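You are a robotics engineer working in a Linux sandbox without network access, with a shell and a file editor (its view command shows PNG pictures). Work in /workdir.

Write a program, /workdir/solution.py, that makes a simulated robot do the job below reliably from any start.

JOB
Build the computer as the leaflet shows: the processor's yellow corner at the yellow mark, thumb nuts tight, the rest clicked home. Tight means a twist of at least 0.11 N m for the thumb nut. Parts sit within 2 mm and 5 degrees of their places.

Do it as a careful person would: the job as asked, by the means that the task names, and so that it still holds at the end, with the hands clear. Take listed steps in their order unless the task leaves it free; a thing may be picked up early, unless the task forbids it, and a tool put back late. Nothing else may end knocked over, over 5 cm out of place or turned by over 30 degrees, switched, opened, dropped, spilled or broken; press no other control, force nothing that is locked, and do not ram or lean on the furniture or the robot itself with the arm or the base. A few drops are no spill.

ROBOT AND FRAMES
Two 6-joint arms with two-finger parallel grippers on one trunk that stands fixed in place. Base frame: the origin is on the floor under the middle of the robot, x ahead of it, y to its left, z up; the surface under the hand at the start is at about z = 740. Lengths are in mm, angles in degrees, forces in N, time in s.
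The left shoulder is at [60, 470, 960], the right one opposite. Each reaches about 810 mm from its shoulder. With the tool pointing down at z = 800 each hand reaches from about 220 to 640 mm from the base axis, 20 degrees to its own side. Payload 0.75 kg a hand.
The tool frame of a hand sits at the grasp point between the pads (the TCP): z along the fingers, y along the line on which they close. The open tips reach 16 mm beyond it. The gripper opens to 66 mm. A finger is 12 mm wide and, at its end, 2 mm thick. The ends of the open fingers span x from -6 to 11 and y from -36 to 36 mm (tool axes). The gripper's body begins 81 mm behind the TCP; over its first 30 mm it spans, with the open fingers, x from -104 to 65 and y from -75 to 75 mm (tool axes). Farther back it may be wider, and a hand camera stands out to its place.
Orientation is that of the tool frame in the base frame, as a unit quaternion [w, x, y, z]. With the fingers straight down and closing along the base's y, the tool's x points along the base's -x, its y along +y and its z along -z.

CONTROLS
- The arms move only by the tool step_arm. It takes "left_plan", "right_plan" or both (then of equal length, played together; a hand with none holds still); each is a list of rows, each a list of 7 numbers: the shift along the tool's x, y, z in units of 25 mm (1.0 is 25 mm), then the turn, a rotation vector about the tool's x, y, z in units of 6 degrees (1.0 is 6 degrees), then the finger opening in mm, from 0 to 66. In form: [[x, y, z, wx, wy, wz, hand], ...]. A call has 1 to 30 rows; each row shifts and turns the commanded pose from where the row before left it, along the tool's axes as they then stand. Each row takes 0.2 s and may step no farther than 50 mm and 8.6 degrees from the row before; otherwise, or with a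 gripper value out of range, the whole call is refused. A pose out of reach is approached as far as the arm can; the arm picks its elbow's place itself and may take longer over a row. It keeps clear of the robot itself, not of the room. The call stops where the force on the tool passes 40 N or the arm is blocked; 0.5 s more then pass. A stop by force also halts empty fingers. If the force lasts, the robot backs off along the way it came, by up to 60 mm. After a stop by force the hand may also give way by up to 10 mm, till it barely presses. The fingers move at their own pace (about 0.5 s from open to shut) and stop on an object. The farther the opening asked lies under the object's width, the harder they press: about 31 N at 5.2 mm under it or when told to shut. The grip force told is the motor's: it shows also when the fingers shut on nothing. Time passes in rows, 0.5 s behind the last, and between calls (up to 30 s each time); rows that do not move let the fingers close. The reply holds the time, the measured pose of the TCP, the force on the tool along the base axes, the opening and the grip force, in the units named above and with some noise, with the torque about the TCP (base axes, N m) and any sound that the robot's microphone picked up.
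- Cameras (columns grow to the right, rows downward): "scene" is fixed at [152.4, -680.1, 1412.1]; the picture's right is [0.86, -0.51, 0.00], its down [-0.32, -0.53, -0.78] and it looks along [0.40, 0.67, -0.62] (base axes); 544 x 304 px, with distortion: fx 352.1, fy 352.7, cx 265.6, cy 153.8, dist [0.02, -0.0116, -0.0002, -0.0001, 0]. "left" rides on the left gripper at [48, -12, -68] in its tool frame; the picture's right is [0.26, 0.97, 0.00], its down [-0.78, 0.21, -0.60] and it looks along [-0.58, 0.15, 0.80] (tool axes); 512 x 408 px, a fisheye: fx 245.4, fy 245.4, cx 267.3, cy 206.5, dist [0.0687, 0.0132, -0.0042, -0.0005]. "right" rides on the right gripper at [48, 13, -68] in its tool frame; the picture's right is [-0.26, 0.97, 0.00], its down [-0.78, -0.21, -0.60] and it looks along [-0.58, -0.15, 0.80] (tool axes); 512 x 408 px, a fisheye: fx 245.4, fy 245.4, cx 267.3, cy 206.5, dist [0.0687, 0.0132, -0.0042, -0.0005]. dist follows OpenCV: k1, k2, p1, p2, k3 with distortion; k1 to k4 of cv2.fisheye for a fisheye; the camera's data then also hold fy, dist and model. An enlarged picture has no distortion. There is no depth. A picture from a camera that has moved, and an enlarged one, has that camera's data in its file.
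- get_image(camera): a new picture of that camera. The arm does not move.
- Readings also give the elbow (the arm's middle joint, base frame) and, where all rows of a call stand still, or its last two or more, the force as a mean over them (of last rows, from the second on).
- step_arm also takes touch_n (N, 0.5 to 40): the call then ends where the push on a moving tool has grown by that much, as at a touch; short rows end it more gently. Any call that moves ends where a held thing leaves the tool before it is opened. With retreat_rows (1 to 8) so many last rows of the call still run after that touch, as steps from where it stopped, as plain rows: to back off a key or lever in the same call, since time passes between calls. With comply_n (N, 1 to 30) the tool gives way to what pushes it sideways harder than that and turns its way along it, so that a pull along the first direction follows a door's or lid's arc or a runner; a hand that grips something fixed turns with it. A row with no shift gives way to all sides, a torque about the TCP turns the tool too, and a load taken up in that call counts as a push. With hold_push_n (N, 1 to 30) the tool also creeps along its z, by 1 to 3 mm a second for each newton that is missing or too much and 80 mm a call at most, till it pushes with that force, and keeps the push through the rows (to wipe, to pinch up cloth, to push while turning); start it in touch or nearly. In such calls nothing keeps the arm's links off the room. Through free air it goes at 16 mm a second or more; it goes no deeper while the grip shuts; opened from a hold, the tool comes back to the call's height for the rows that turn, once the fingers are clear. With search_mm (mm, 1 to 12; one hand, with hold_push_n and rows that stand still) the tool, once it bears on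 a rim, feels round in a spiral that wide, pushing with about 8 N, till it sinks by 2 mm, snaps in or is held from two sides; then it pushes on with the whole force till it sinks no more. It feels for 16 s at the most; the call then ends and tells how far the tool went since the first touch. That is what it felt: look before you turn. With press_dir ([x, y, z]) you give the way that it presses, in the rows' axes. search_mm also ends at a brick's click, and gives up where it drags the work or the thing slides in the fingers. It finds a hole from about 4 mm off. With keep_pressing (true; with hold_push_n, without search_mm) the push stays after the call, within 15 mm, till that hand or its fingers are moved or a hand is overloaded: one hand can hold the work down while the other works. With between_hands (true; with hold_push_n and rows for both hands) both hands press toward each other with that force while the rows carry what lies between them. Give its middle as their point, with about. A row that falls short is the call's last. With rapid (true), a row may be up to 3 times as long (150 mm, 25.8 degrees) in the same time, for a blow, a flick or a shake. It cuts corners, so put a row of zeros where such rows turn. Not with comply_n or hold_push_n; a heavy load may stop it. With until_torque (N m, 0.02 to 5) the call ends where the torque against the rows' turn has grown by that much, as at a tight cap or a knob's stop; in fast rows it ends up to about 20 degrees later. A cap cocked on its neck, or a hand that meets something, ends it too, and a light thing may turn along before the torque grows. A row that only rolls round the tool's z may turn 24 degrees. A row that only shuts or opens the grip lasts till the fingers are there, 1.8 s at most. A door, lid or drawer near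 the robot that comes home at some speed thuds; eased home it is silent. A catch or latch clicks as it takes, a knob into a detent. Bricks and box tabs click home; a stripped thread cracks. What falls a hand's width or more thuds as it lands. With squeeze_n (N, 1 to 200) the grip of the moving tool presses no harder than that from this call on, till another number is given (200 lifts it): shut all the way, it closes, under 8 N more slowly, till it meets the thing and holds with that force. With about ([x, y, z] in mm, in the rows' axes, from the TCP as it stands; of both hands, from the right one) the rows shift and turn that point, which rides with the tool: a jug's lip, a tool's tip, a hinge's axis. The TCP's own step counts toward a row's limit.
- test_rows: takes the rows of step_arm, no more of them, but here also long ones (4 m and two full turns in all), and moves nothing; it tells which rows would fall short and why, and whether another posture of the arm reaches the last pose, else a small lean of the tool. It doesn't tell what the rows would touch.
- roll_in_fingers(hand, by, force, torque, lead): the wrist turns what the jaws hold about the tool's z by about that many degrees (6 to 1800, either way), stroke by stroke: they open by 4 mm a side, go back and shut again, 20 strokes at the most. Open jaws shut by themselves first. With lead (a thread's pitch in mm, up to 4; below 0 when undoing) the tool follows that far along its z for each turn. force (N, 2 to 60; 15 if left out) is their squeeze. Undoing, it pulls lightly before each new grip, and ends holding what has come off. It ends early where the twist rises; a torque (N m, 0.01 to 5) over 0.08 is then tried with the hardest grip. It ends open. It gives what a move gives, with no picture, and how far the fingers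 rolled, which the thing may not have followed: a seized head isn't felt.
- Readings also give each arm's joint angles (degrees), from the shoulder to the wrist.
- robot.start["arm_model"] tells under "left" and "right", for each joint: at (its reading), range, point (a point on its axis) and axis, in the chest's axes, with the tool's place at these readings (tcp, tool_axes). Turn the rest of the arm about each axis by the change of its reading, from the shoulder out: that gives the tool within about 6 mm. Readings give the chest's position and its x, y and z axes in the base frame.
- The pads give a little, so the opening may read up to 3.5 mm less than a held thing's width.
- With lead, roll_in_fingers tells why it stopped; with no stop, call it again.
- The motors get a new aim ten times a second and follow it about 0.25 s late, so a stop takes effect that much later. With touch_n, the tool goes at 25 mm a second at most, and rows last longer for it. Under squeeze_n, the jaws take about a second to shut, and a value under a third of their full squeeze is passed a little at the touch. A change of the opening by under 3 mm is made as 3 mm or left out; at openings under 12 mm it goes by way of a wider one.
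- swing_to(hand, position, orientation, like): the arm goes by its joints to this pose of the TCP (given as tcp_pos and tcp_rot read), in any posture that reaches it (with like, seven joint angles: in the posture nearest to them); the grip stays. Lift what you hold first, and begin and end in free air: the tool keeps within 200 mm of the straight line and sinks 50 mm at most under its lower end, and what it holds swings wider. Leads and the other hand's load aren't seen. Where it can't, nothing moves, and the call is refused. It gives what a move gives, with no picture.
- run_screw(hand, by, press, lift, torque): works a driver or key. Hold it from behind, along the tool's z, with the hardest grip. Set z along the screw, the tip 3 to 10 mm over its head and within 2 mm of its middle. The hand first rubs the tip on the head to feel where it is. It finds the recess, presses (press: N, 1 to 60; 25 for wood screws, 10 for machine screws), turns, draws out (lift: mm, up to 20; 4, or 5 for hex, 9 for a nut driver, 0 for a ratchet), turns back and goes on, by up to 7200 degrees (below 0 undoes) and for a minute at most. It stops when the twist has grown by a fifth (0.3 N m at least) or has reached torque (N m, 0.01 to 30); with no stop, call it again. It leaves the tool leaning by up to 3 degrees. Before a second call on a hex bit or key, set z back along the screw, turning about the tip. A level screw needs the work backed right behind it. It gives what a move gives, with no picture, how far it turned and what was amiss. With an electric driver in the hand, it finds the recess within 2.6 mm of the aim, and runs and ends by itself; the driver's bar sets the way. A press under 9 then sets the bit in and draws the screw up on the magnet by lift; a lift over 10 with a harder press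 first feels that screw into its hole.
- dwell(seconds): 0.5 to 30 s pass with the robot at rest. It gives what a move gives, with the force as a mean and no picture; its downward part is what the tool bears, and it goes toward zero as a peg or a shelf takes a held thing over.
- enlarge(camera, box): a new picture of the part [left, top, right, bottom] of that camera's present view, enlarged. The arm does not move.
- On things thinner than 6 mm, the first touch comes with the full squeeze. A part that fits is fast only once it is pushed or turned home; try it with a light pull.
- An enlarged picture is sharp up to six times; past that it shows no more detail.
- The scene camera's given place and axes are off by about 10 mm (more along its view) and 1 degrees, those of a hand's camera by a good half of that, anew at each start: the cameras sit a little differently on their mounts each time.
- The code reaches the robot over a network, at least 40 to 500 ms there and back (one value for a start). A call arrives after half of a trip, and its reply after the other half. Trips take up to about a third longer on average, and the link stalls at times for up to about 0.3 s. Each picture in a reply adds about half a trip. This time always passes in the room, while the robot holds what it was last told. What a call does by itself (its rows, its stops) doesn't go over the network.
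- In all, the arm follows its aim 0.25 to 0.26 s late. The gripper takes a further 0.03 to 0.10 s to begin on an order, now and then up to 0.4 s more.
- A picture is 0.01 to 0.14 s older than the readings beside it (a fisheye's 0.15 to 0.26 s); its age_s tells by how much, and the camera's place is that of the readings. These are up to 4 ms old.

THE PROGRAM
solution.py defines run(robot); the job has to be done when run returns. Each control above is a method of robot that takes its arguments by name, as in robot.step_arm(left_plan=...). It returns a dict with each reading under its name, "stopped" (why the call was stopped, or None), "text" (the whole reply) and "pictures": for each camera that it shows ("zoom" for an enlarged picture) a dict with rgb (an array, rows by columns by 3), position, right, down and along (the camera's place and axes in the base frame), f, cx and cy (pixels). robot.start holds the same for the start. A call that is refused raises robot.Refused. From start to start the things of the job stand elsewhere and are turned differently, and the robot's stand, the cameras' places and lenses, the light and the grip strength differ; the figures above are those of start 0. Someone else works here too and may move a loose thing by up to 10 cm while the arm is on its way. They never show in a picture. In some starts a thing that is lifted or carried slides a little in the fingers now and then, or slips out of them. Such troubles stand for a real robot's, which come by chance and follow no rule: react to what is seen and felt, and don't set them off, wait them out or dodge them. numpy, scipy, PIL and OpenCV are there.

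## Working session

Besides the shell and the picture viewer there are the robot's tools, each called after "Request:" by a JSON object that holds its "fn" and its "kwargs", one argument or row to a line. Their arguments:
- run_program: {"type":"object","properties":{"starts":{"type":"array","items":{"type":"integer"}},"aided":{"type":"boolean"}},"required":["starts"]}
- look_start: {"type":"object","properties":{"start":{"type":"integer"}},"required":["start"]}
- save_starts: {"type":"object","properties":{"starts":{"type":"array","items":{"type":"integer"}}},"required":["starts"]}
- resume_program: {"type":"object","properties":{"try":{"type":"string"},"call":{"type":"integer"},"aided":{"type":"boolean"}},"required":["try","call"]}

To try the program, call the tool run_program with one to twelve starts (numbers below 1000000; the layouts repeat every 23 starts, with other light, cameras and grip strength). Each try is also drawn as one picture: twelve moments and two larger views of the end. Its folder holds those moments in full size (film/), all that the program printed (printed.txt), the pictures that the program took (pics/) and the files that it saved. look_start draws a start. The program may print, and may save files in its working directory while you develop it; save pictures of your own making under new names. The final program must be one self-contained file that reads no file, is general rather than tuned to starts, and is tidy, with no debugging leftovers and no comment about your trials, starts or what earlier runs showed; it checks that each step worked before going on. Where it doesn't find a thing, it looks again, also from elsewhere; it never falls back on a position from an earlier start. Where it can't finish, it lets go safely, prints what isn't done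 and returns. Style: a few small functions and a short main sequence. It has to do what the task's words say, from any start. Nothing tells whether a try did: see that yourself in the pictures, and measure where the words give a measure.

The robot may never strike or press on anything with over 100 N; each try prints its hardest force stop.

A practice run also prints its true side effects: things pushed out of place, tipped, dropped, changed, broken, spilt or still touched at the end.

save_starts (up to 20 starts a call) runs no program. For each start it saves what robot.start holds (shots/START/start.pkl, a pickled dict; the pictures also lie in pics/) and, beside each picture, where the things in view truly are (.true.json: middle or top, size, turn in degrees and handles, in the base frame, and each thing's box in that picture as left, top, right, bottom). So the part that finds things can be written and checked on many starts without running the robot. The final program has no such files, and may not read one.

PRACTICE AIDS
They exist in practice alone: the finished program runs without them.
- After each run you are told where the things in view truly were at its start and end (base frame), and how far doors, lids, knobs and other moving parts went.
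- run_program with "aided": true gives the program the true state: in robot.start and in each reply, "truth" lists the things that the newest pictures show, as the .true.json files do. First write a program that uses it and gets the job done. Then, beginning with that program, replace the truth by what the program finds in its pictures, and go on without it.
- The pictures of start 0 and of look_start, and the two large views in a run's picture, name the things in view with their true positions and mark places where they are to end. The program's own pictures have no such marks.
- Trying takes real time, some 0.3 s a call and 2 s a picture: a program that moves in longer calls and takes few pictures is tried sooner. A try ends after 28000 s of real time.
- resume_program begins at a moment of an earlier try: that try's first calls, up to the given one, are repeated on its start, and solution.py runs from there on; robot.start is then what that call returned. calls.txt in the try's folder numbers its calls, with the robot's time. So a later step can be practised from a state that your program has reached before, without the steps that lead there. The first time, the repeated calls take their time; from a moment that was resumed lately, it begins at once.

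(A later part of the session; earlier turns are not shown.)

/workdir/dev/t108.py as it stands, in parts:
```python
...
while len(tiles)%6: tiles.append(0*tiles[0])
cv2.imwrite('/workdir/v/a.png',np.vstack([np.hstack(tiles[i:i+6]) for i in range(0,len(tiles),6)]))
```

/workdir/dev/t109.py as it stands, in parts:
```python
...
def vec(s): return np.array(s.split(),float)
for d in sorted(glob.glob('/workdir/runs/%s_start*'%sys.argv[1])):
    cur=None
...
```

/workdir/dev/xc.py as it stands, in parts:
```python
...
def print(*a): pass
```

Request:
{"fn": "run_program", "kwargs": {
  "starts": [1000,1001,1002,1003,1004,1005,1006,1007,1008,1009,1010,1011]
}}

```text
start 1000: the program ran to its end; ended at 3814 s after 1805 calls; force stops 0; side effects: none; picture: runs/064_start1000/film.png
truly, at the start (base frame, mm): green motherboard middle [550.0, 270.0, 775.0], turned -90.0 degrees; processor middle [385.0, 190.0, 760.0], turned -90.0 degrees; copper cooler middle [385.0, 310.0, 766.0], turned -90.0 degrees; thumb nut middle [380.0, 115.0, 769.0], turned -90.0 degrees; thumb nut middle [301.0, 77.0, 748.0], turned -166.0 degrees; thumb nut middle [306.0, 33.0, 748.0], turned 157.0 degrees; thumb nut middle [294.0, -58.0, 748.0], turned -34.0 degrees; cooler fan middle [380.0, -110.0, 755.0], turned -90.0 degrees; purple heat sink middle [365.0, -205.0, 755.0], turned -90.0 degrees; memory stick middle [590.0, -215.0, 768.0], turned -90.0 degrees; memory stick middle [590.0, -260.0, 768.0], turned -90.0 degrees; graphics card middle [480.0, -337.0, 787.0], turned -90.0 degrees; sound card middle [415.0, -341.0, 780.0], turned -90.0 degrees; teal drive middle [610.0, -320.0, 798.0], turned -90.0 degrees; teal drive middle [610.0, -380.0, 798.0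], turned -90.0 degrees; green power button middle [360.0, -310.0, 761.0], turned -90.0 degrees
truly, at the end (base frame, mm): green motherboard middle [530.0, -12.0, 781.0], turned -89.0 degrees; copper cooler middle [572.0, 0.0, 793.0], turned -89.0 degrees; thumb nut middle [440.0, -103.0, 789.0], turned -145.0 degrees; thumb nut middle [618.0, 79.0, 789.0], turned 109.0 degrees; thumb nut middle [572.0, -52.0, 804.0], turned 128.0 degrees; thumb nut middle [571.0, 52.0, 804.0], turned 14.0 degrees; cooler fan middle [572.0, 0.0, 814.0], turned -89.0 degrees; purple heat sink middle [514.0, 13.0, 777.0], turned -90.0 degrees; memory stick middle [561.0, -78.0, 788.0], turned -90.0 degrees; memory stick middle [561.0, -100.0, 788.0], turned -89.0 degrees; graphics card middle [478.0, 1.0, 808.0], turned -89.0 degrees; sound card middle [441.0, 28.0, 801.0], turned -90.0 degrees; teal drive middle [581.0, -143.0, 808.0], turned -90.0 degrees; teal drive middle [581.0, -177.0, 808.0], turned -89.0 degrees; green power button middle [456.0, -162.0, 773.0], turned -90.0 degrees
The computer is built.

start 1001: the program ran to its end; ended at 3695 s after 1784 calls; force stops 0; side effects: none; picture: runs/064_start1001/film.png
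truly, at the start (base frame, mm): green motherboard middle [550.0, 270.0, 775.0], turned -90.0 degrees; processor middle [385.0, 190.0, 760.0], turned -90.0 degrees; copper cooler middle [385.0, 310.0, 766.0], turned -90.0 degrees; thumb nut middle [299.0, 166.0, 748.0], turned 158.0 degrees; thumb nut middle [380.0, 63.0, 769.0], turned -90.0 degrees; thumb nut middle [380.0, 11.0, 769.0], turned -90.0 degrees; thumb nut middle [302.0, -85.0, 751.0], turned 161.0 degrees; cooler fan middle [380.0, -110.0, 755.0], turned -90.0 degrees; purple heat sink middle [365.0, -205.0, 755.0], turned -90.0 degrees; memory stick middle [590.0, -215.0, 768.0], turned -90.0 degrees; memory stick middle [590.0, -260.0, 768.0], turned -90.0 degrees; graphics card middle [480.0, -338.0, 787.0], turned -90.0 degrees; sound card middle [415.0, -341.0, 780.0], turned -90.0 degrees; teal drive middle [610.0, -320.0, 798.0], turned -90.0 degrees; teal drive middle [610.0, -380.0, 798.0], turned -90.0 degrees; green power button middle [360.0, -310.0, 761.0], turned -90.0 degrees
truly, at the end (base frame, mm): green motherboard middle [535.0, -15.0, 781.0], turned -89.0 degrees; copper cooler middle [577.0, -3.0, 793.0], turned -89.0 degrees; thumb nut middle [577.0, -55.0, 804.0], turned 109.0 degrees; thumb nut middle [624.0, 77.0, 789.0], turned -142.0 degrees; thumb nut middle [446.0, -106.0, 789.0], turned -147.0 degrees; thumb nut middle [576.0, 49.0, 804.0], turned 42.0 degrees; cooler fan middle [577.0, -3.0, 814.0], turned 1.0 degrees; purple heat sink middle [518.0, 10.0, 777.0], turned -90.0 degrees; memory stick middle [565.0, -81.0, 788.0], turned -90.0 degrees; memory stick middle [566.0, -103.0, 788.0], turned -89.0 degrees; graphics card middle [482.0, -2.0, 808.0], turned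 -90.0 degrees; sound card middle [446.0, 25.0, 801.0], turned -90.0 degrees; teal drive middle [586.0, -146.0, 808.0], turned -89.0 degrees; teal drive middle [587.0, -180.0, 808.0], turned -89.0 degrees; green power button middle [462.0, -165.0, 773.0], turned -90.0 degrees
The computer is built.

start 1002: the program ran to its end; ended at 3769 s after 1847 calls; force stops 0; side effects: none; picture: runs/064_start1002/film.png
truly, at the start (base frame, mm): green motherboard middle [550.0, 270.0, 775.0], turned -90.0 degrees; processor middle [385.0, 190.0, 760.0], turned -90.0 degrees; copper cooler middle [385.0, 310.0, 766.0], turned -90.0 degrees; thumb nut middle [380.0, 115.0, 769.0], turned -90.0 degrees; thumb nut middle [409.0, 57.0, 756.0], turned 33.0 degrees; thumb nut middle [336.0, 35.0, 756.0], turned -167.0 degrees; thumb nut middle [304.0, -25.0, 748.0], turned -156.0 degrees; cooler fan middle [380.0, -110.0, 755.0], turned -90.0 degrees; purple heat sink middle [321.0, -383.0, 755.0], turned -51.0 degrees; memory stick middle [590.0, -215.0, 768.0], turned -90.0 degrees; memory stick middle [590.0, -260.0, 768.0], turned -90.0 degrees; graphics card middle [480.0, -338.0, 787.0], turned -90.0 degrees; sound card middle [415.0, -341.0, 780.0], turned -90.0 degrees; teal drive middle [610.0, -320.0, 798.0], turned -90.0 degrees; teal drive middle [610.0, -380.0, 798.0], turned -90.0 degrees; green power button middle [360.0, -310.0, 761.0], turned -90.0 degrees
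truly, at the end (base frame, mm): green motherboard middle [509.0, 17.0, 781.0], turned -89.0 degrees; copper cooler middle [551.0, 30.0, 793.0], turned -89.0 degrees; thumb nut middle [420.0, -73.0, 789.0], turned -148.0 degrees; thumb nut middle [551.0, 82.0, 804.0], turned 54.0 degrees; thumb nut middle [552.0, -22.0, 804.0], turned 76.0 degrees; thumb nut middle [598.0, 109.0, 789.0], turned 107.0 degrees; cooler fan middle [551.0, 30.0, 814.0], turned 1.0 degrees; purple heat sink middle [493.0, 42.0, 777.0], turned 91.0 degrees; memory stick middle [540.0, -48.0, 788.0], turned -89.0 degrees; memory stick middle [540.0, -70.0, 788.0], turned -89.0 degrees; graphics card middle [457.0, 30.0, 808.0], turned -89.0 degrees; sound card middle [421.0, 57.0, 801.0], turned -89.0 degrees; teal drive middle [561.0, -113.0, 808.0], turned -89.0 degrees; teal drive middle [561.0, -147.0, 808.0], turned -89.0 degrees; green power button middle [436.0, -133.0, 773.0], turned -90.0 degrees
The computer is built.

start 1003: the program ran to its end; ended at 3443 s after 1798 calls; force stops 0; side effects: none; picture: runs/064_start1003/film.png
truly, at the start (base frame, mm): green motherboard middle [550.0, 270.0, 775.0], turned -90.0 degrees; processor middle [385.0, 190.0, 760.0], turned -90.0 degrees; copper cooler middle [360.0, 367.0, 766.0], turned 175.0 degrees; thumb nut middle [309.0, 158.0, 752.0], turned 179.0 degrees; thumb nut middle [380.0, 63.0, 769.0], turned -90.0 degrees; thumb nut middle [306.0, 43.0, 748.0], turned -176.0 degrees; thumb nut middle [380.0, -41.0, 769.0], turned -90.0 degrees; cooler fan middle [380.0, -110.0, 755.0], turned -90.0 degrees; purple heat sink middle [311.0, -243.0, 751.0], turned 89.0 degrees; memory stick middle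 [590.0, -215.0, 768.0], turned -90.0 degrees; memory stick middle [590.0, -260.0, 768.0], turned -90.0 degrees; graphics card middle [480.0, -337.0, 787.0], turned -90.0 degrees; sound card middle [415.0, -341.0, 780.0], turned -90.0 degrees; teal drive middle [610.0, -320.0, 798.0], turned -90.0 degrees; teal drive middle [610.0, -380.0, 798.0], turned -90.0 degrees; green power button middle [360.0, -310.0, 761.0], turned -90.0 degrees
truly, at the end (base frame, mm): green motherboard middle [526.0, 44.0, 781.0], turned -90.0 degrees; copper cooler middle [568.0, 56.0, 793.0], turned -89.0 degrees; thumb nut middle [568.0, 108.0, 804.0], turned 45.0 degrees; thumb nut middle [615.0, 134.0, 789.0], turned -152.0 degrees; thumb nut middle [568.0, 4.0, 804.0], turned 140.0 degrees; thumb nut middle [436.0, -46.0, 789.0], turned -146.0 degrees; cooler fan middle [568.0, 56.0, 814.0], turned 0.0 degrees; purple heat sink middle [510.0, 69.0, 777.0], turned 90.0 degrees; memory stick middle [556.0, -22.0, 788.0], turned -90.0 degrees; memory stick middle [556.0, -44.0, 788.0], turned -90.0 degrees; graphics card middle [474.0, 57.0, 808.0], turned -90.0 degrees; sound card middle [438.0, 84.0, 801.0], turned -90.0 degrees; teal drive middle [576.0, -88.0, 808.0], turned -90.0 degrees; teal drive middle [576.0, -122.0, 808.0], turned -89.0 degrees; green power button middle [451.0, -106.0, 773.0], turned -90.0 degrees
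The computer is built.

start 1004: the program ran to its end; ended at 3507 s after 1773 calls; force stops 0; side effects: none; picture: runs/064_start1004/film.png
truly, at the start (base frame, mm): green motherboard middle [550.0, 270.0, 775.0], turned -90.0 degrees; processor middle [385.0, 190.0, 760.0], turned -90.0 degrees; copper cooler middle [385.0, 310.0, 766.0], turned -90.0 degrees; thumb nut middle [380.0, 115.0, 769.0], turned -90.0 degrees; thumb nut middle [355.0, 62.0, 756.0], turned 53.0 degrees; thumb nut middle [380.0, 11.0, 769.0], turned -90.0 degrees; thumb nut middle [313.0, -144.0, 752.0], turned 161.0 degrees; cooler fan middle [380.0, -110.0, 755.0], turned -90.0 degrees; purple heat sink middle [365.0, -205.0, 755.0], turned -90.0 degrees; memory stick middle [590.0, -215.0, 768.0], turned -90.0 degrees; memory stick middle [590.0, -260.0, 768.0], turned -90.0 degrees; graphics card middle [480.0, -338.0, 787.0], turned -90.0 degrees; sound card middle [415.0, -341.0, 780.0], turned -90.0 degrees; teal drive middle [610.0, -320.0, 798.0], turned -90.0 degrees; teal drive middle [610.0, -380.0, 798.0], turned -90.0 degrees; green power button middle [360.0, -310.0, 761.0], turned -90.0 degrees
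truly, at the end (base frame, mm): green motherboard middle [530.0, -18.0, 781.0], turned -89.0 degrees; copper cooler middle [572.0, -5.0, 793.0], turned -89.0 degrees; thumb nut middle [573.0, -57.0, 804.0], turned 180.0 degrees; thumb nut middle [619.0, 73.0, 789.0], turned 143.0 degrees; thumb nut middle [442.0, -109.0, 789.0], turned -147.0 degrees; thumb nut middle [571.0, 47.0, 804.0], turned 91.0 degrees; cooler fan middle [572.0, -5.0, 814.0], turned -89.0 degrees; purple heat sink middle [514.0, 7.0, 777.0], turned -89.0 degrees; memory stick middle [561.0, -83.0, 788.0], turned -89.0 degrees; memory stick middle [561.0, -105.0, 788.0], turned -89.0 degrees; graphics card middle [478.0, -5.0, 808.0], turned -89.0 degrees; sound card middle [442.0, 22.0, 801.0], turned -89.0 degrees; teal drive middle [582.0, -149.0, 808.0], turned -89.0 degrees; teal drive middle [583.0, -183.0, 808.0], turned -90.0 degrees; green power button middle [458.0, -169.0, 773.0], turned -90.0 degrees
Trouble: the graphics card is not where it was
The computer is built.

start 1005: the program ran to its end; ended at 3348 s after 1817 calls; force stops 0; side effects: none; picture: runs/064_start1005/film.png
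truly, at the start (base frame, mm): green motherboard middle [550.0, 220.0, 775.0], turned -90.0 degrees; processor middle [385.0, 140.0, 760.0], turned -90.0 degrees; copper cooler middle [385.0, 260.0, 766.0], turned -90.0 degrees; thumb nut middle [311.0, 72.0, 753.0], turned -173.0 degrees; thumb nut middle [330.0, 10.0, 756.0], turned -130.0 degrees; thumb nut middle [380.0, -39.0, 769.0], turned -90.0 degrees; thumb nut middle [309.0, -77.0, 752.0], turned -176.0 degrees; cooler fan middle [380.0, -160.0, 755.0], turned -90.0 degrees; purple heat sink middle [331.0, -448.0, 755.0], turned -27.0 degrees; memory stick middle [590.0, -265.0, 768.0], turned -90.0 degrees; memory stick middle [590.0, -310.0, 768.0], turned -90.0 degrees; graphics card middle [480.0, -388.0, 787.0], turned -90.0 degrees; sound card middle [415.0, -391.0, 780.0], turned -90.0 degrees; teal drive middle [610.0, -370.0, 798.0], turned -90.0 degrees; teal drive middle [610.0, -430.0, 798.0], turned -90.0 degrees; green power button middle [360.0, -360.0, 761.0], turned -90.0 degrees
truly, at the end (base frame, mm): green motherboard middle [521.0, 6.0, 781.0], turned -79.0 degrees; copper cooler middle [560.0, 27.0, 793.0], turned -79.0 degrees; thumb nut middle [592.0, 112.0, 789.0], turned 112.0 degrees; thumb nut middle [570.0, -25.0, 804.0], turned 76.0 degrees; thumb nut middle [449.0, -99.0, 789.0], turned -153.0 degrees; thumb nut middle [551.0, 77.0, 804.0], turned 47.0 degrees; cooler fan middle [560.0, 27.0, 814.0], turned -79.0 degrees; purple heat sink middle [501.0, 28.0, 777.0], turned -79.0 degrees; memory stick middle [563.0, -53.0, 788.0], turned -80.0 degrees; memory stick middle [567.0, -75.0, 788.0], turned -79.0 degrees; graphics card middle [468.0, 10.0, 808.0], turned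 -79.0 degrees; sound card middle [427.0, 30.0, 801.0], turned -78.0 degrees; teal drive middle [601.0, -147.0, 808.0], turned -79.0 degrees; teal drive middle [595.0, -113.0, 808.0], turned -79.0 degrees; green power button middle [476.0, -155.0, 773.0], turned -79.0 degrees
Trouble: the graphics card is not where it was
The computer is built.

start 1006: the program ran to its end; ended at 3922 s after 1947 calls; force stops 0; side effects: none; picture: runs/064_start1006/film.png
truly, at the start (base frame, mm): green motherboard middle [550.0, 170.0, 775.0], turned -90.0 degrees; processor middle [385.0, 90.0, 760.0], turned -90.0 degrees; copper cooler middle [385.0, 210.0, 766.0], turned -90.0 degrees; thumb nut middle [308.0, 24.0, 748.0], turned -145.0 degrees; thumb nut middle [293.0, -19.0, 747.0], turned 93.0 degrees; thumb nut middle [380.0, -89.0, 769.0], turned -90.0 degrees; thumb nut middle [302.0, -119.0, 751.0], turned 156.0 degrees; cooler fan middle [357.0, -498.0, 755.0], turned 98.0 degrees; purple heat sink middle [365.0, -305.0, 755.0], turned -90.0 degrees; memory stick middle [590.0, -315.0, 768.0], turned -90.0 degrees; memory stick middle [590.0, -360.0, 768.0], turned -90.0 degrees; graphics card middle [480.0, -438.0, 787.0], turned -90.0 degrees; sound card middle [415.0, -441.0, 780.0], turned -90.0 degrees; teal drive middle [610.0, -420.0, 798.0], turned -90.0 degrees; teal drive middle [610.0, -480.0, 798.0], turned -90.0 degrees; green power button middle [360.0, -410.0, 761.0], turned -90.0 degrees
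truly, at the end (base frame, mm): green motherboard middle [526.0, -102.0, 781.0], turned -90.0 degrees; copper cooler middle [568.0, -90.0, 793.0], turned -90.0 degrees; thumb nut middle [568.0, -38.0, 804.0], turned 60.0 degrees; thumb nut middle [568.0, -142.0, 804.0], turned -45.0 degrees; thumb nut middle [435.0, -192.0, 789.0], turned -144.0 degrees; thumb nut middle [615.0, -13.0, 789.0], turned 144.0 degrees; cooler fan middle [568.0, -90.0, 814.0], turned 89.0 degrees; purple heat sink middle [510.0, -77.0, 777.0], turned -90.0 degrees; memory stick middle [555.0, -168.0, 788.0], turned -90.0 degrees; memory stick middle [555.0, -190.0, 788.0], turned -90.0 degrees; graphics card middle [474.0, -88.0, 808.0], turned -90.0 degrees; sound card middle [438.0, -61.0, 801.0], turned -90.0 degrees; teal drive middle [575.0, -269.0, 808.0], turned -90.0 degrees; teal drive middle [575.0, -235.0, 808.0], turned -90.0 degrees; green power button middle [450.0, -252.0, 773.0], turned -90.0 degrees; computer frame middle [525.0, -142.0, 764.0], turned -90.0 degrees
Trouble: the motherboard is not where it was
The computer is built.

start 1007: the program ran to its end; ended at 4011 s after 1903 calls; force stops 0; side effects: none; picture: runs/064_start1007/film.png
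truly, at the start (base frame, mm): green motherboard middle [550.0, 320.0, 775.0], turned -90.0 degrees; processor middle [385.0, 240.0, 760.0], turned -90.0 degrees; copper cooler middle [385.0, 360.0, 766.0], turned -90.0 degrees; thumb nut middle [316.0, 205.0, 752.0], turned 123.0 degrees; thumb nut middle [350.0, 115.0, 756.0], turned 109.0 degrees; thumb nut middle [309.0, 64.0, 751.0], turned -127.0 degrees; thumb nut middle [310.0, 5.0, 752.0], turned 152.0 degrees; cooler fan middle [380.0, -60.0, 755.0], turned -90.0 degrees; purple heat sink middle [365.0, -155.0, 755.0], turned -90.0 degrees; memory stick middle [590.0, -165.0, 768.0], turned -90.0 degrees; memory stick middle [590.0, -210.0, 768.0], turned -90.0 degrees; graphics card middle [480.0, -287.0, 787.0], turned -90.0 degrees; sound card middle [415.0, -291.0, 780.0], turned -90.0 degrees; teal drive middle [610.0, -270.0, 798.0], turned -90.0 degrees; teal drive middle [610.0, -330.0, 798.0], turned -90.0 degrees; green power button middle [360.0, -260.0, 761.0], turned -90.0 degrees
truly, at the end (base frame, mm): green motherboard middle [526.0, 38.0, 781.0], turned -83.0 degrees; copper cooler middle [566.0, 56.0, 793.0], turned -82.0 degrees; thumb nut middle [560.0, 107.0, 804.0], turned 120.0 degrees; thumb nut middle [573.0, 4.0, 804.0], turned 116.0 degrees; thumb nut middle [604.0, 139.0, 789.0], turned 108.0 degrees; thumb nut middle [450.0, -63.0, 789.0], turned 164.0 degrees; cooler fan middle [566.0, 56.0, 814.0], turned -82.0 degrees; purple heat sink middle [507.0, 61.0, 777.0], turned 98.0 degrees; memory stick middle [565.0, -23.0, 788.0], turned -83.0 degrees; memory stick middle [568.0, -45.0, 788.0], turned -82.0 degrees; graphics card middle [473.0, 45.0, 808.0], turned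 -83.0 degrees; sound card middle [434.0, 67.0, 801.0], turned -83.0 degrees; teal drive middle [598.0, -120.0, 808.0], turned -83.0 degrees; teal drive middle [594.0, -86.0, 808.0], turned -83.0 degrees; green power button middle [472.0, -121.0, 773.0], turned -83.0 degrees
Trouble: the heat sink is not where it was
The computer is built.

start 1008: the program ran to its end; ended at 3339 s after 1859 calls; force stops 0; side effects: none; picture: runs/064_start1008/film.png
truly, at the start (base frame, mm): green motherboard middle [600.0, 270.0, 775.0], turned -90.0 degrees; processor middle [435.0, 190.0, 760.0], turned -90.0 degrees; copper cooler middle [435.0, 310.0, 766.0], turned -90.0 degrees; thumb nut middle [430.0, 115.0, 769.0], turned -90.0 degrees; thumb nut middle [430.0, 63.0, 769.0], turned -90.0 degrees; thumb nut middle [430.0, 11.0, 769.0], turned -90.0 degrees; thumb nut middle [343.0, -31.0, 748.0], turned -145.0 degrees; cooler fan middle [430.0, -110.0, 755.0], turned -90.0 degrees; purple heat sink middle [395.0, -388.0, 755.0], turned -115.0 degrees; memory stick middle [640.0, -215.0, 768.0], turned -90.0 degrees; memory stick middle [640.0, -260.0, 768.0], turned -90.0 degrees; graphics card middle [530.0, -338.0, 787.0], turned -90.0 degrees; sound card middle [465.0, -341.0, 780.0], turned -90.0 degrees; teal drive middle [660.0, -320.0, 798.0], turned -90.0 degrees; teal drive middle [660.0, -380.0, 798.0], turned -90.0 degrees; green power button middle [424.0, -239.0, 761.0], turned 159.0 degrees
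truly, at the end (base frame, mm): green motherboard middle [566.0, -3.0, 781.0], turned -84.0 degrees; copper cooler middle [607.0, 13.0, 793.0], turned -84.0 degrees; thumb nut middle [601.0, 65.0, 804.0], turned 171.0 degrees; thumb nut middle [645.0, 97.0, 789.0], turned -179.0 degrees; thumb nut middle [486.0, -103.0, 789.0], turned -145.0 degrees; thumb nut middle [612.0, -38.0, 804.0], turned -32.0 degrees; cooler fan middle [607.0, 13.0, 814.0], turned -83.0 degrees; purple heat sink middle [548.0, 20.0, 777.0], turned -84.0 degrees; memory stick middle [603.0, -65.0, 788.0], turned -84.0 degrees; memory stick middle [606.0, -87.0, 788.0], turned -84.0 degrees; graphics card middle [513.0, 5.0, 808.0], turned -84.0 degrees; sound card middle [474.0, 28.0, 801.0], turned -84.0 degrees; teal drive middle [630.0, -129.0, 808.0], turned -84.0 degrees; teal drive middle [634.0, -162.0, 808.0], turned -84.0 degrees; green power button middle [508.0, -161.0, 773.0], turned 23.0 degrees
The computer is built.

start 1009: the program ran to its end; ended at 4196 s after 2092 calls; force stops 0; side effects: none; picture: runs/064_start1009/film.png
truly, at the start (base frame, mm): green motherboard middle [550.0, 270.0, 775.0], turned -90.0 degrees; processor middle [385.0, 190.0, 760.0], turned -90.0 degrees; copper cooler middle [365.0, 362.0, 766.0], turned 12.0 degrees; thumb nut middle [380.0, 115.0, 769.0], turned -90.0 degrees; thumb nut middle [403.0, 77.0, 756.0], turned 59.0 degrees; thumb nut middle [311.0, -18.0, 752.0], turned -146.0 degrees; thumb nut middle [297.0, -120.0, 748.0], turned 151.0 degrees; cooler fan middle [380.0, -110.0, 755.0], turned -90.0 degrees; purple heat sink middle [365.0, -205.0, 755.0], turned -90.0 degrees; memory stick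 middle [590.0, -215.0, 768.0], turned -90.0 degrees; memory stick middle [590.0, -260.0, 768.0], turned -90.0 degrees; graphics card middle [480.0, -337.0, 787.0], turned -90.0 degrees; sound card middle [415.0, -341.0, 780.0], turned -90.0 degrees; teal drive middle [610.0, -320.0, 798.0], turned -90.0 degrees; teal drive middle [610.0, -380.0, 798.0], turned -90.0 degrees; green power button middle [360.0, -310.0, 761.0], turned -90.0 degrees
truly, at the end (base frame, mm): green motherboard middle [510.0, 16.0, 781.0], turned -90.0 degrees; copper cooler middle [553.0, 29.0, 793.0], turned -89.0 degrees; thumb nut middle [421.0, -74.0, 789.0], turned -157.0 degrees; thumb nut middle [600.0, 107.0, 789.0], turned -13.0 degrees; thumb nut middle [552.0, 80.0, 804.0], turned 61.0 degrees; thumb nut middle [553.0, -24.0, 804.0], turned -118.0 degrees; cooler fan middle [553.0, 29.0, 814.0], turned 0.0 degrees; purple heat sink middle [494.0, 41.0, 777.0], turned -90.0 degrees; memory stick middle [541.0, -50.0, 788.0], turned -90.0 degrees; memory stick middle [541.0, -72.0, 788.0], turned -90.0 degrees; graphics card middle [458.0, 29.0, 808.0], turned -90.0 degrees; sound card middle [422.0, 57.0, 801.0], turned -90.0 degrees; teal drive middle [561.0, -115.0, 808.0], turned -90.0 degrees; teal drive middle [561.0, -149.0, 808.0], turned -90.0 degrees; green power button middle [436.0, -134.0, 773.0], turned -90.0 degrees
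Trouble: the graphics card is not where it was
The computer is built.

start 1010: the program ran to its end; ended at 3484 s after 1953 calls; force stops 0; side effects: none; picture: runs/064_start1010/film.png
truly, at the start (base frame, mm): green motherboard middle [550.0, 220.0, 775.0], turned -90.0 degrees; processor middle [385.0, 140.0, 760.0], turned -90.0 degrees; copper cooler middle [385.0, 260.0, 766.0], turned -90.0 degrees; thumb nut middle [380.0, 65.0, 769.0], turned -90.0 degrees; thumb nut middle [383.0, -12.0, 756.0], turned -127.0 degrees; thumb nut middle [305.0, -37.0, 748.0], turned 152.0 degrees; thumb nut middle [311.0, -135.0, 752.0], turned -142.0 degrees; cooler fan middle [380.0, -160.0, 755.0], turned -90.0 degrees; purple heat sink middle [326.0, -274.0, 755.0], turned 176.0 degrees; memory stick middle [590.0, -265.0, 768.0], turned -90.0 degrees; memory stick middle [590.0, -310.0, 768.0], turned -90.0 degrees; graphics card middle [480.0, -388.0, 787.0], turned -90.0 degrees; sound card middle [415.0, -391.0, 780.0], turned -90.0 degrees; teal drive middle [610.0, -370.0, 798.0], turned -90.0 degrees; teal drive middle [610.0, -430.0, 798.0], turned -90.0 degrees; green power button middle [360.0, -360.0, 761.0], turned -90.0 degrees
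truly, at the end (base frame, mm): green motherboard middle [539.0, 3.0, 781.0], turned -80.0 degrees; copper cooler middle [578.0, 23.0, 793.0], turned -80.0 degrees; thumb nut middle [613.0, 107.0, 789.0], turned -130.0 degrees; thumb nut middle [569.0, 74.0, 804.0], turned 104.0 degrees; thumb nut middle [465.0, -100.0, 789.0], turned 126.0 degrees; thumb nut middle [587.0, -29.0, 804.0], turned 135.0 degrees; cooler fan middle [578.0, 23.0, 814.0], turned -80.0 degrees; purple heat sink middle [519.0, 25.0, 777.0], turned 100.0 degrees; memory stick middle [579.0, -57.0, 788.0], turned -80.0 degrees; memory stick middle [583.0, -78.0, 788.0], turned -80.0 degrees; graphics card middle [485.0, 8.0, 808.0], turned -81.0 degrees; sound card middle [445.0, 29.0, 801.0], turned -81.0 degrees; teal drive middle [610.0, -119.0, 808.0], turned -81.0 degrees; teal drive middle [615.0, -152.0, 808.0], turned -80.0 degrees; green power button middle [489.0, -157.0, 773.0], turned -80.0 degrees
Trouble: the graphics card is not where it was
The computer is built.

start 1011: the program ran to its end; ended at 3837 s after 1876 calls; force stops 0; side effects: none; picture: runs/064_start1011/film.png
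truly, at the start (base frame, mm): green motherboard middle [550.0, 370.0, 775.0], turned -90.0 degrees; processor middle [385.0, 290.0, 760.0], turned -90.0 degrees; copper cooler middle [385.0, 410.0, 766.0], turned -90.0 degrees; thumb nut middle [380.0, 215.0, 769.0], turned -90.0 degrees; thumb nut middle [354.0, 157.0, 756.0], turned 167.0 degrees; thumb nut middle [301.0, 36.0, 751.0], turned -179.0 degrees; thumb nut middle [309.0, -38.0, 752.0], turned -124.0 degrees; cooler fan middle [380.0, -10.0, 755.0], turned -90.0 degrees; purple heat sink middle [300.0, -119.0, 747.0], turned -93.0 degrees; memory stick middle [590.0, -115.0, 768.0], turned -90.0 degrees; memory stick middle [590.0, -160.0, 768.0], turned -90.0 degrees; graphics card middle [480.0, -238.0, 787.0], turned -90.0 degrees; sound card middle [415.0, -241.0, 780.0], turned -90.0 degrees; teal drive middle [610.0, -220.0, 798.0], turned -90.0 degrees; teal drive middle [610.0, -280.0, 798.0], turned -90.0 degrees; green power button middle [388.0, -134.0, 761.0], turned -154.0 degrees
truly, at the end (base frame, mm): green motherboard middle [527.0, 86.0, 781.0], turned -84.0 degrees; processor middle [568.0, 102.0, 772.0], turned -84.0 degrees; copper cooler middle [568.0, 102.0, 793.0], turned -84.0 degrees; thumb nut middle [447.0, -13.0, 789.0], turned -158.0 degrees; thumb nut middle [563.0, 154.0, 804.0], turned 67.0 degrees; thumb nut middle [608.0, 184.0, 789.0], turned 144.0 degrees; thumb nut middle [573.0, 51.0, 804.0], turned 122.0 degrees; cooler fan middle [568.0, 102.0, 814.0], turned -84.0 degrees; purple heat sink middle [509.0, 110.0, 777.0], turned -84.0 degrees; memory stick middle [564.0, 24.0, 788.0], turned -84.0 degrees; memory stick middle [566.0, 2.0, 788.0], turned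 -84.0 degrees; graphics card middle [474.0, 94.0, 808.0], turned -84.0 degrees; sound card middle [436.0, 118.0, 801.0], turned -84.0 degrees; teal drive middle [591.0, -41.0, 808.0], turned -84.0 degrees; teal drive middle [594.0, -74.0, 808.0], turned -85.0 degrees; green power button middle [468.0, -71.0, 773.0], turned 2.0 degrees
Trouble: the memory stick does not click
The computer is built.
```

```bash
cd /workdir/runs; ls 064_start1000/pics | head -5; ls 064_start1000/pics | wc -l; ls 064_start1000/pics | sed 's/.*_//' | sort | uniq -c; cat 064_start1000/printed.txt; ls 064_start1000
```

```text
000_left.json
000_left.png
000_right.json
000_right.png
000_scene.json
910
    124 left.json
    124 left.png
    125 right.json
    125 right.png
      1 scene.json
      1 scene.png
    205 zoom.json
    205 zoom.png
The computer is built.
calls.txt
film
film.png
pics
printed.txt
solution.py
```

View /workdir/runs/064_start1011/film.png

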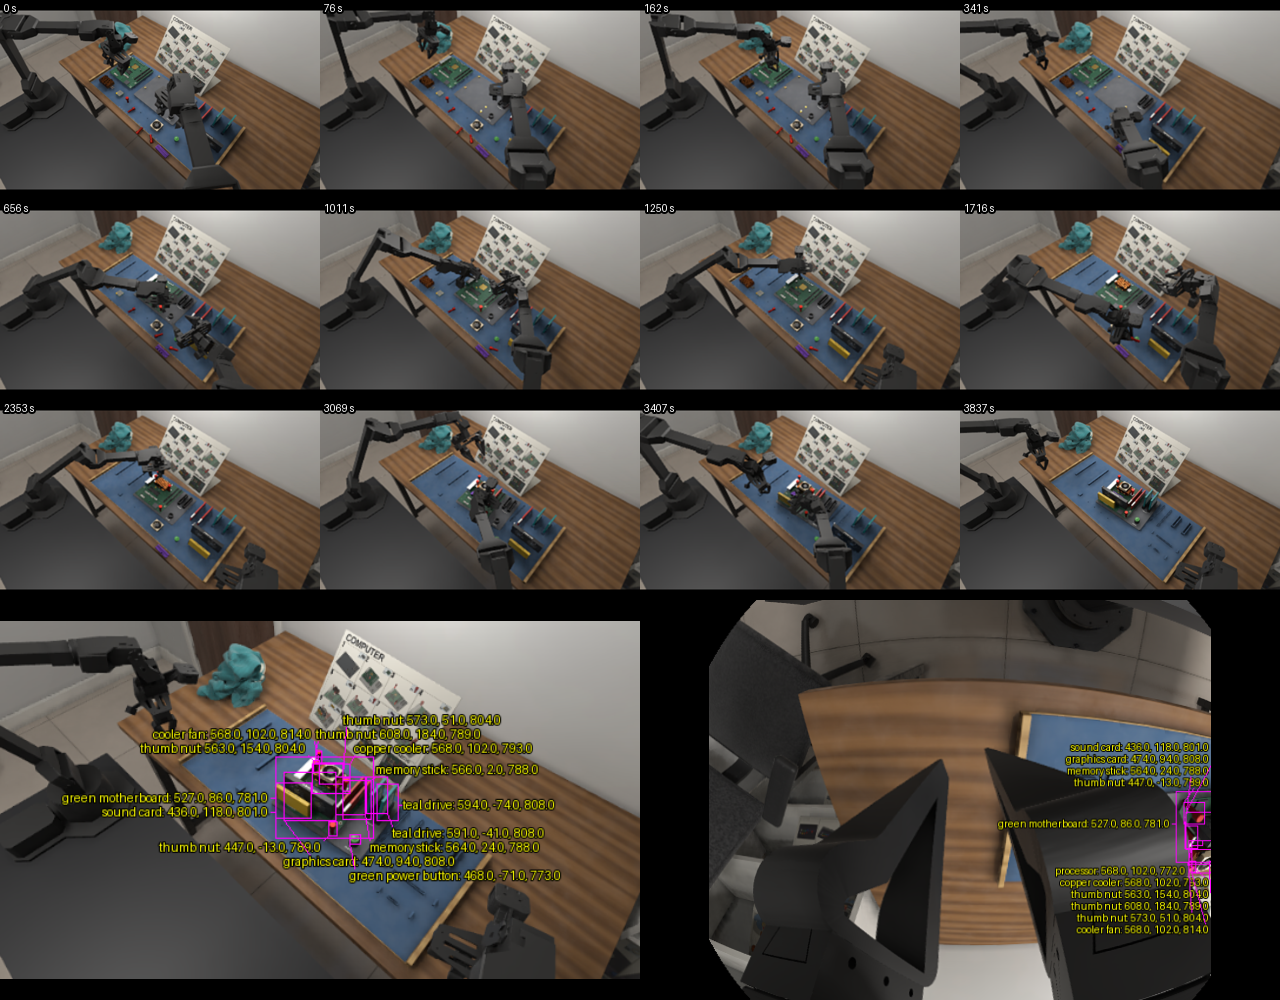

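```bash
cd /workdir/dev; cat > t111.py <<'E'
import glob,cv2,numpy as np,sys,json,os
ims=[]
for d in sorted(glob.glob('/workdir/runs/%s_start*'%sys.argv[1])):
    calls=[l.split() for l in open(d+'/calls.txt')]
    zs=sorted(glob.glob(d+'/pics/*_zoom.png'),key=lambda f:int(os.path.basename(f).split('_')[0]))
    best=None; rows=[]
    for f in zs[:int(len(zs)*.6)]:
        im=cv2.imread(f); h,w=im.shape[:2]; c=im[h//3:2*h//3,w//3:2*w//3]
        hsv=cv2.cvtColor(c,cv2.COLOR_BGR2HSV); H=cv2.cvtColor(im,cv2.COLOR_BGR2HSV)
        green=((H[...,0]>45)&(H[...,0]<95)&(H[...,1]>50)).mean()
        grey=((hsv[...,1]<60)&(hsv[...,2]>90)).mean()
        copper=((H[...,0]<18)&(H[...,0]>4)&(H[...,1]>120)&(H[...,2]>50)).mean()
        rows.append((f,green,grey,copper))
    # the last view of the bare processor before the cooler comes
    first=next(i for i,r in enumerate(rows) if i>30 and r[3]>.05 and r[1]<.1 and sum(q[1]>.25 and q[2]>.15 for q in rows[max(0,i-12):i])>0)
    c=[r for r in rows[max(0,first-12):first] if r[1]>.25 and r[2]>.15][-1]
    im=cv2.imread(c[0]); h,w=im.shape[:2]; im=cv2.resize(im[h//8:-h//8,w//8:-w//8],(320,320)); im=(255*(im/255.)**.7).astype(np.uint8)
    cv2.putText(im,d[-4:]+' '+os.path.basename(c[0])[:4],(4,16),0,.5,(255,255,255),1); ims.append(im)
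while len(ims)%4: ims.append(ims[0]*0)
cv2.imwrite('/workdir/v/a.png',np.vstack([np.hstack(ims[i:i+4]) for i in range(0,len(ims),4)]))
E
python t111.py 064
```

```text
(no output)
```

View /workdir/v/a.png

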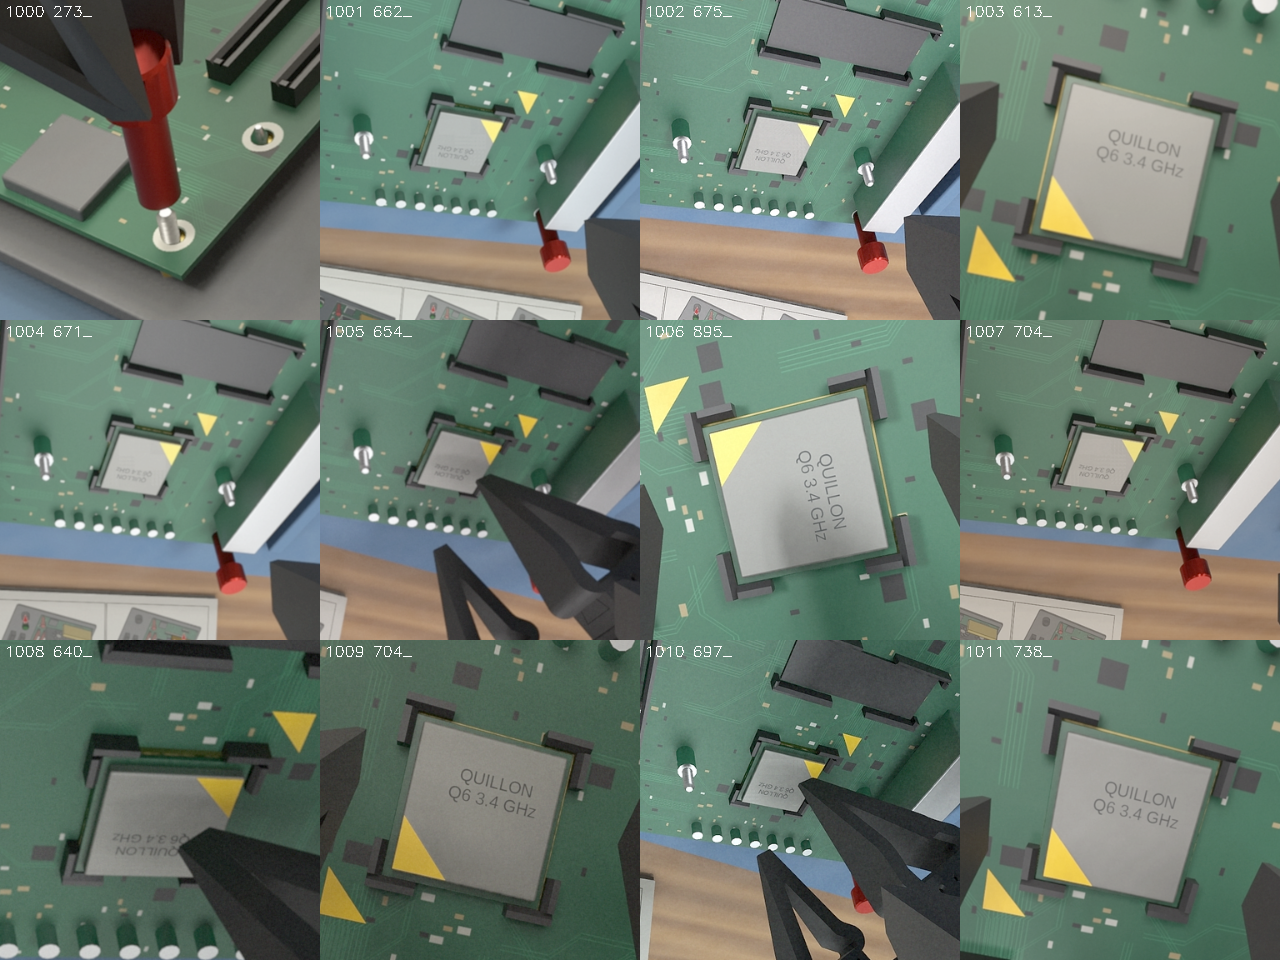

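```bash
cd /workdir; cmp solution.py dev/final_064.py && echo same; cat dev/t111.py; ls runs | tail -20; wc solution.py
```

```text
same
import glob,cv2,numpy as np,sys,json,os
ims=[]
for d in sorted(glob.glob('/workdir/runs/%s_start*'%sys.argv[1])):
    calls=[l.split() for l in open(d+'/calls.txt')]
    zs=sorted(glob.glob(d+'/pics/*_zoom.png'),key=lambda f:int(os.path.basename(f).split('_')[0]))
    best=None; rows=[]
    for f in zs[:int(len(zs)*.6)]:
        im=cv2.imread(f); h,w=im.shape[:2]; c=im[h//3:2*h//3,w//3:2*w//3]
        hsv=cv2.cvtColor(c,cv2.COLOR_BGR2HSV); H=cv2.cvtColor(im,cv2.COLOR_BGR2HSV)
        green=((H[...,0]>45)&(H[...,0]<95)&(H[...,1]>50)).mean()
        grey=((hsv[...,1]<60)&(hsv[...,2]>90)).mean()
        copper=((H[...,0]<18)&(H[...,0]>4)&(H[...,1]>120)&(H[...,2]>50)).mean()
        rows.append((f,green,grey,copper))
    # the last view of the bare processor before the cooler comes
    first=next(i for i,r in enumerate(rows) if i>30 and r[3]>.05 and r[1]<.1 and sum(q[1]>.25 and q[2]>.15 for q in rows[max(0,i-12):i])>0)
    c=[r for r in rows[max(0,first-12):first] if r[1]>.25 and r[2]>.15][-1]
    im=cv2.imread(c[0]); h,w=im.shape[:2]; im=cv2.resize(im[h//8:-h//8,w//8:-w//8],(320,320)); im=(255*(im/255.)**.7).astype(np.uint8)
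    cv2.putText(im,d[-4:]+' '+os.path.basename(c[0])[:4],(4,16),0,.5,(255,255,255),1); ims.append(im)
while len(ims)%4: ims.append(ims[0]*0)
cv2.imwrite('/workdir/v/a.png',np.vstack([np.hstack(ims[i:i+4]) for i in range(0,len(ims),4)]))
063_start492
063_start499
063_start500
063_start502
063_start504
063_start505
063_start513
063_start527
064_start1000
064_start1001
064_start1002
064_start1003
064_start1004
064_start1005
064_start1006
064_start1007
064_start1008
064_start1009
064_start1010
064_start1011
  2411  15911 120526 solution.py
```

```bash
cd /workdir; cat > dev/t112.py <<'E'
import glob,cv2,numpy as np,sys,os
d=sys.argv[1]; a,b=int(sys.argv[2]),int(sys.argv[3])
zs=sorted(glob.glob(d+'/pics/*_zoom.png'),key=lambda f:int(os.path.basename(f).split('_')[0]))
zs=[f for f in zs if a<=int(os.path.basename(f).split('_')[0])<=b]
print(len(zs))
step=max(1,len(zs)//30)
ims=[]
for f in zs[::step][:30]:
    im=cv2.resize(cv2.imread(f),(220,220)); im=(255*(im/255.)**.7).astype(np.uint8)
    cv2.putText(im,os.path.basename(f)[:4],(4,16),0,.5,(255,255,255),1); ims.append(im)
while len(ims)%6: ims.append(ims[0]*0)
cv2.imwrite('/workdir/v/a.png',np.vstack([np.hstack(ims[i:i+6]) for i in range(0,len(ims),6)]))
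E
python dev/t112.py runs/064_start1000 450 800; cat runs/064_start1000/printed.txt | head -20
```

```text
43
The computer is built.
```

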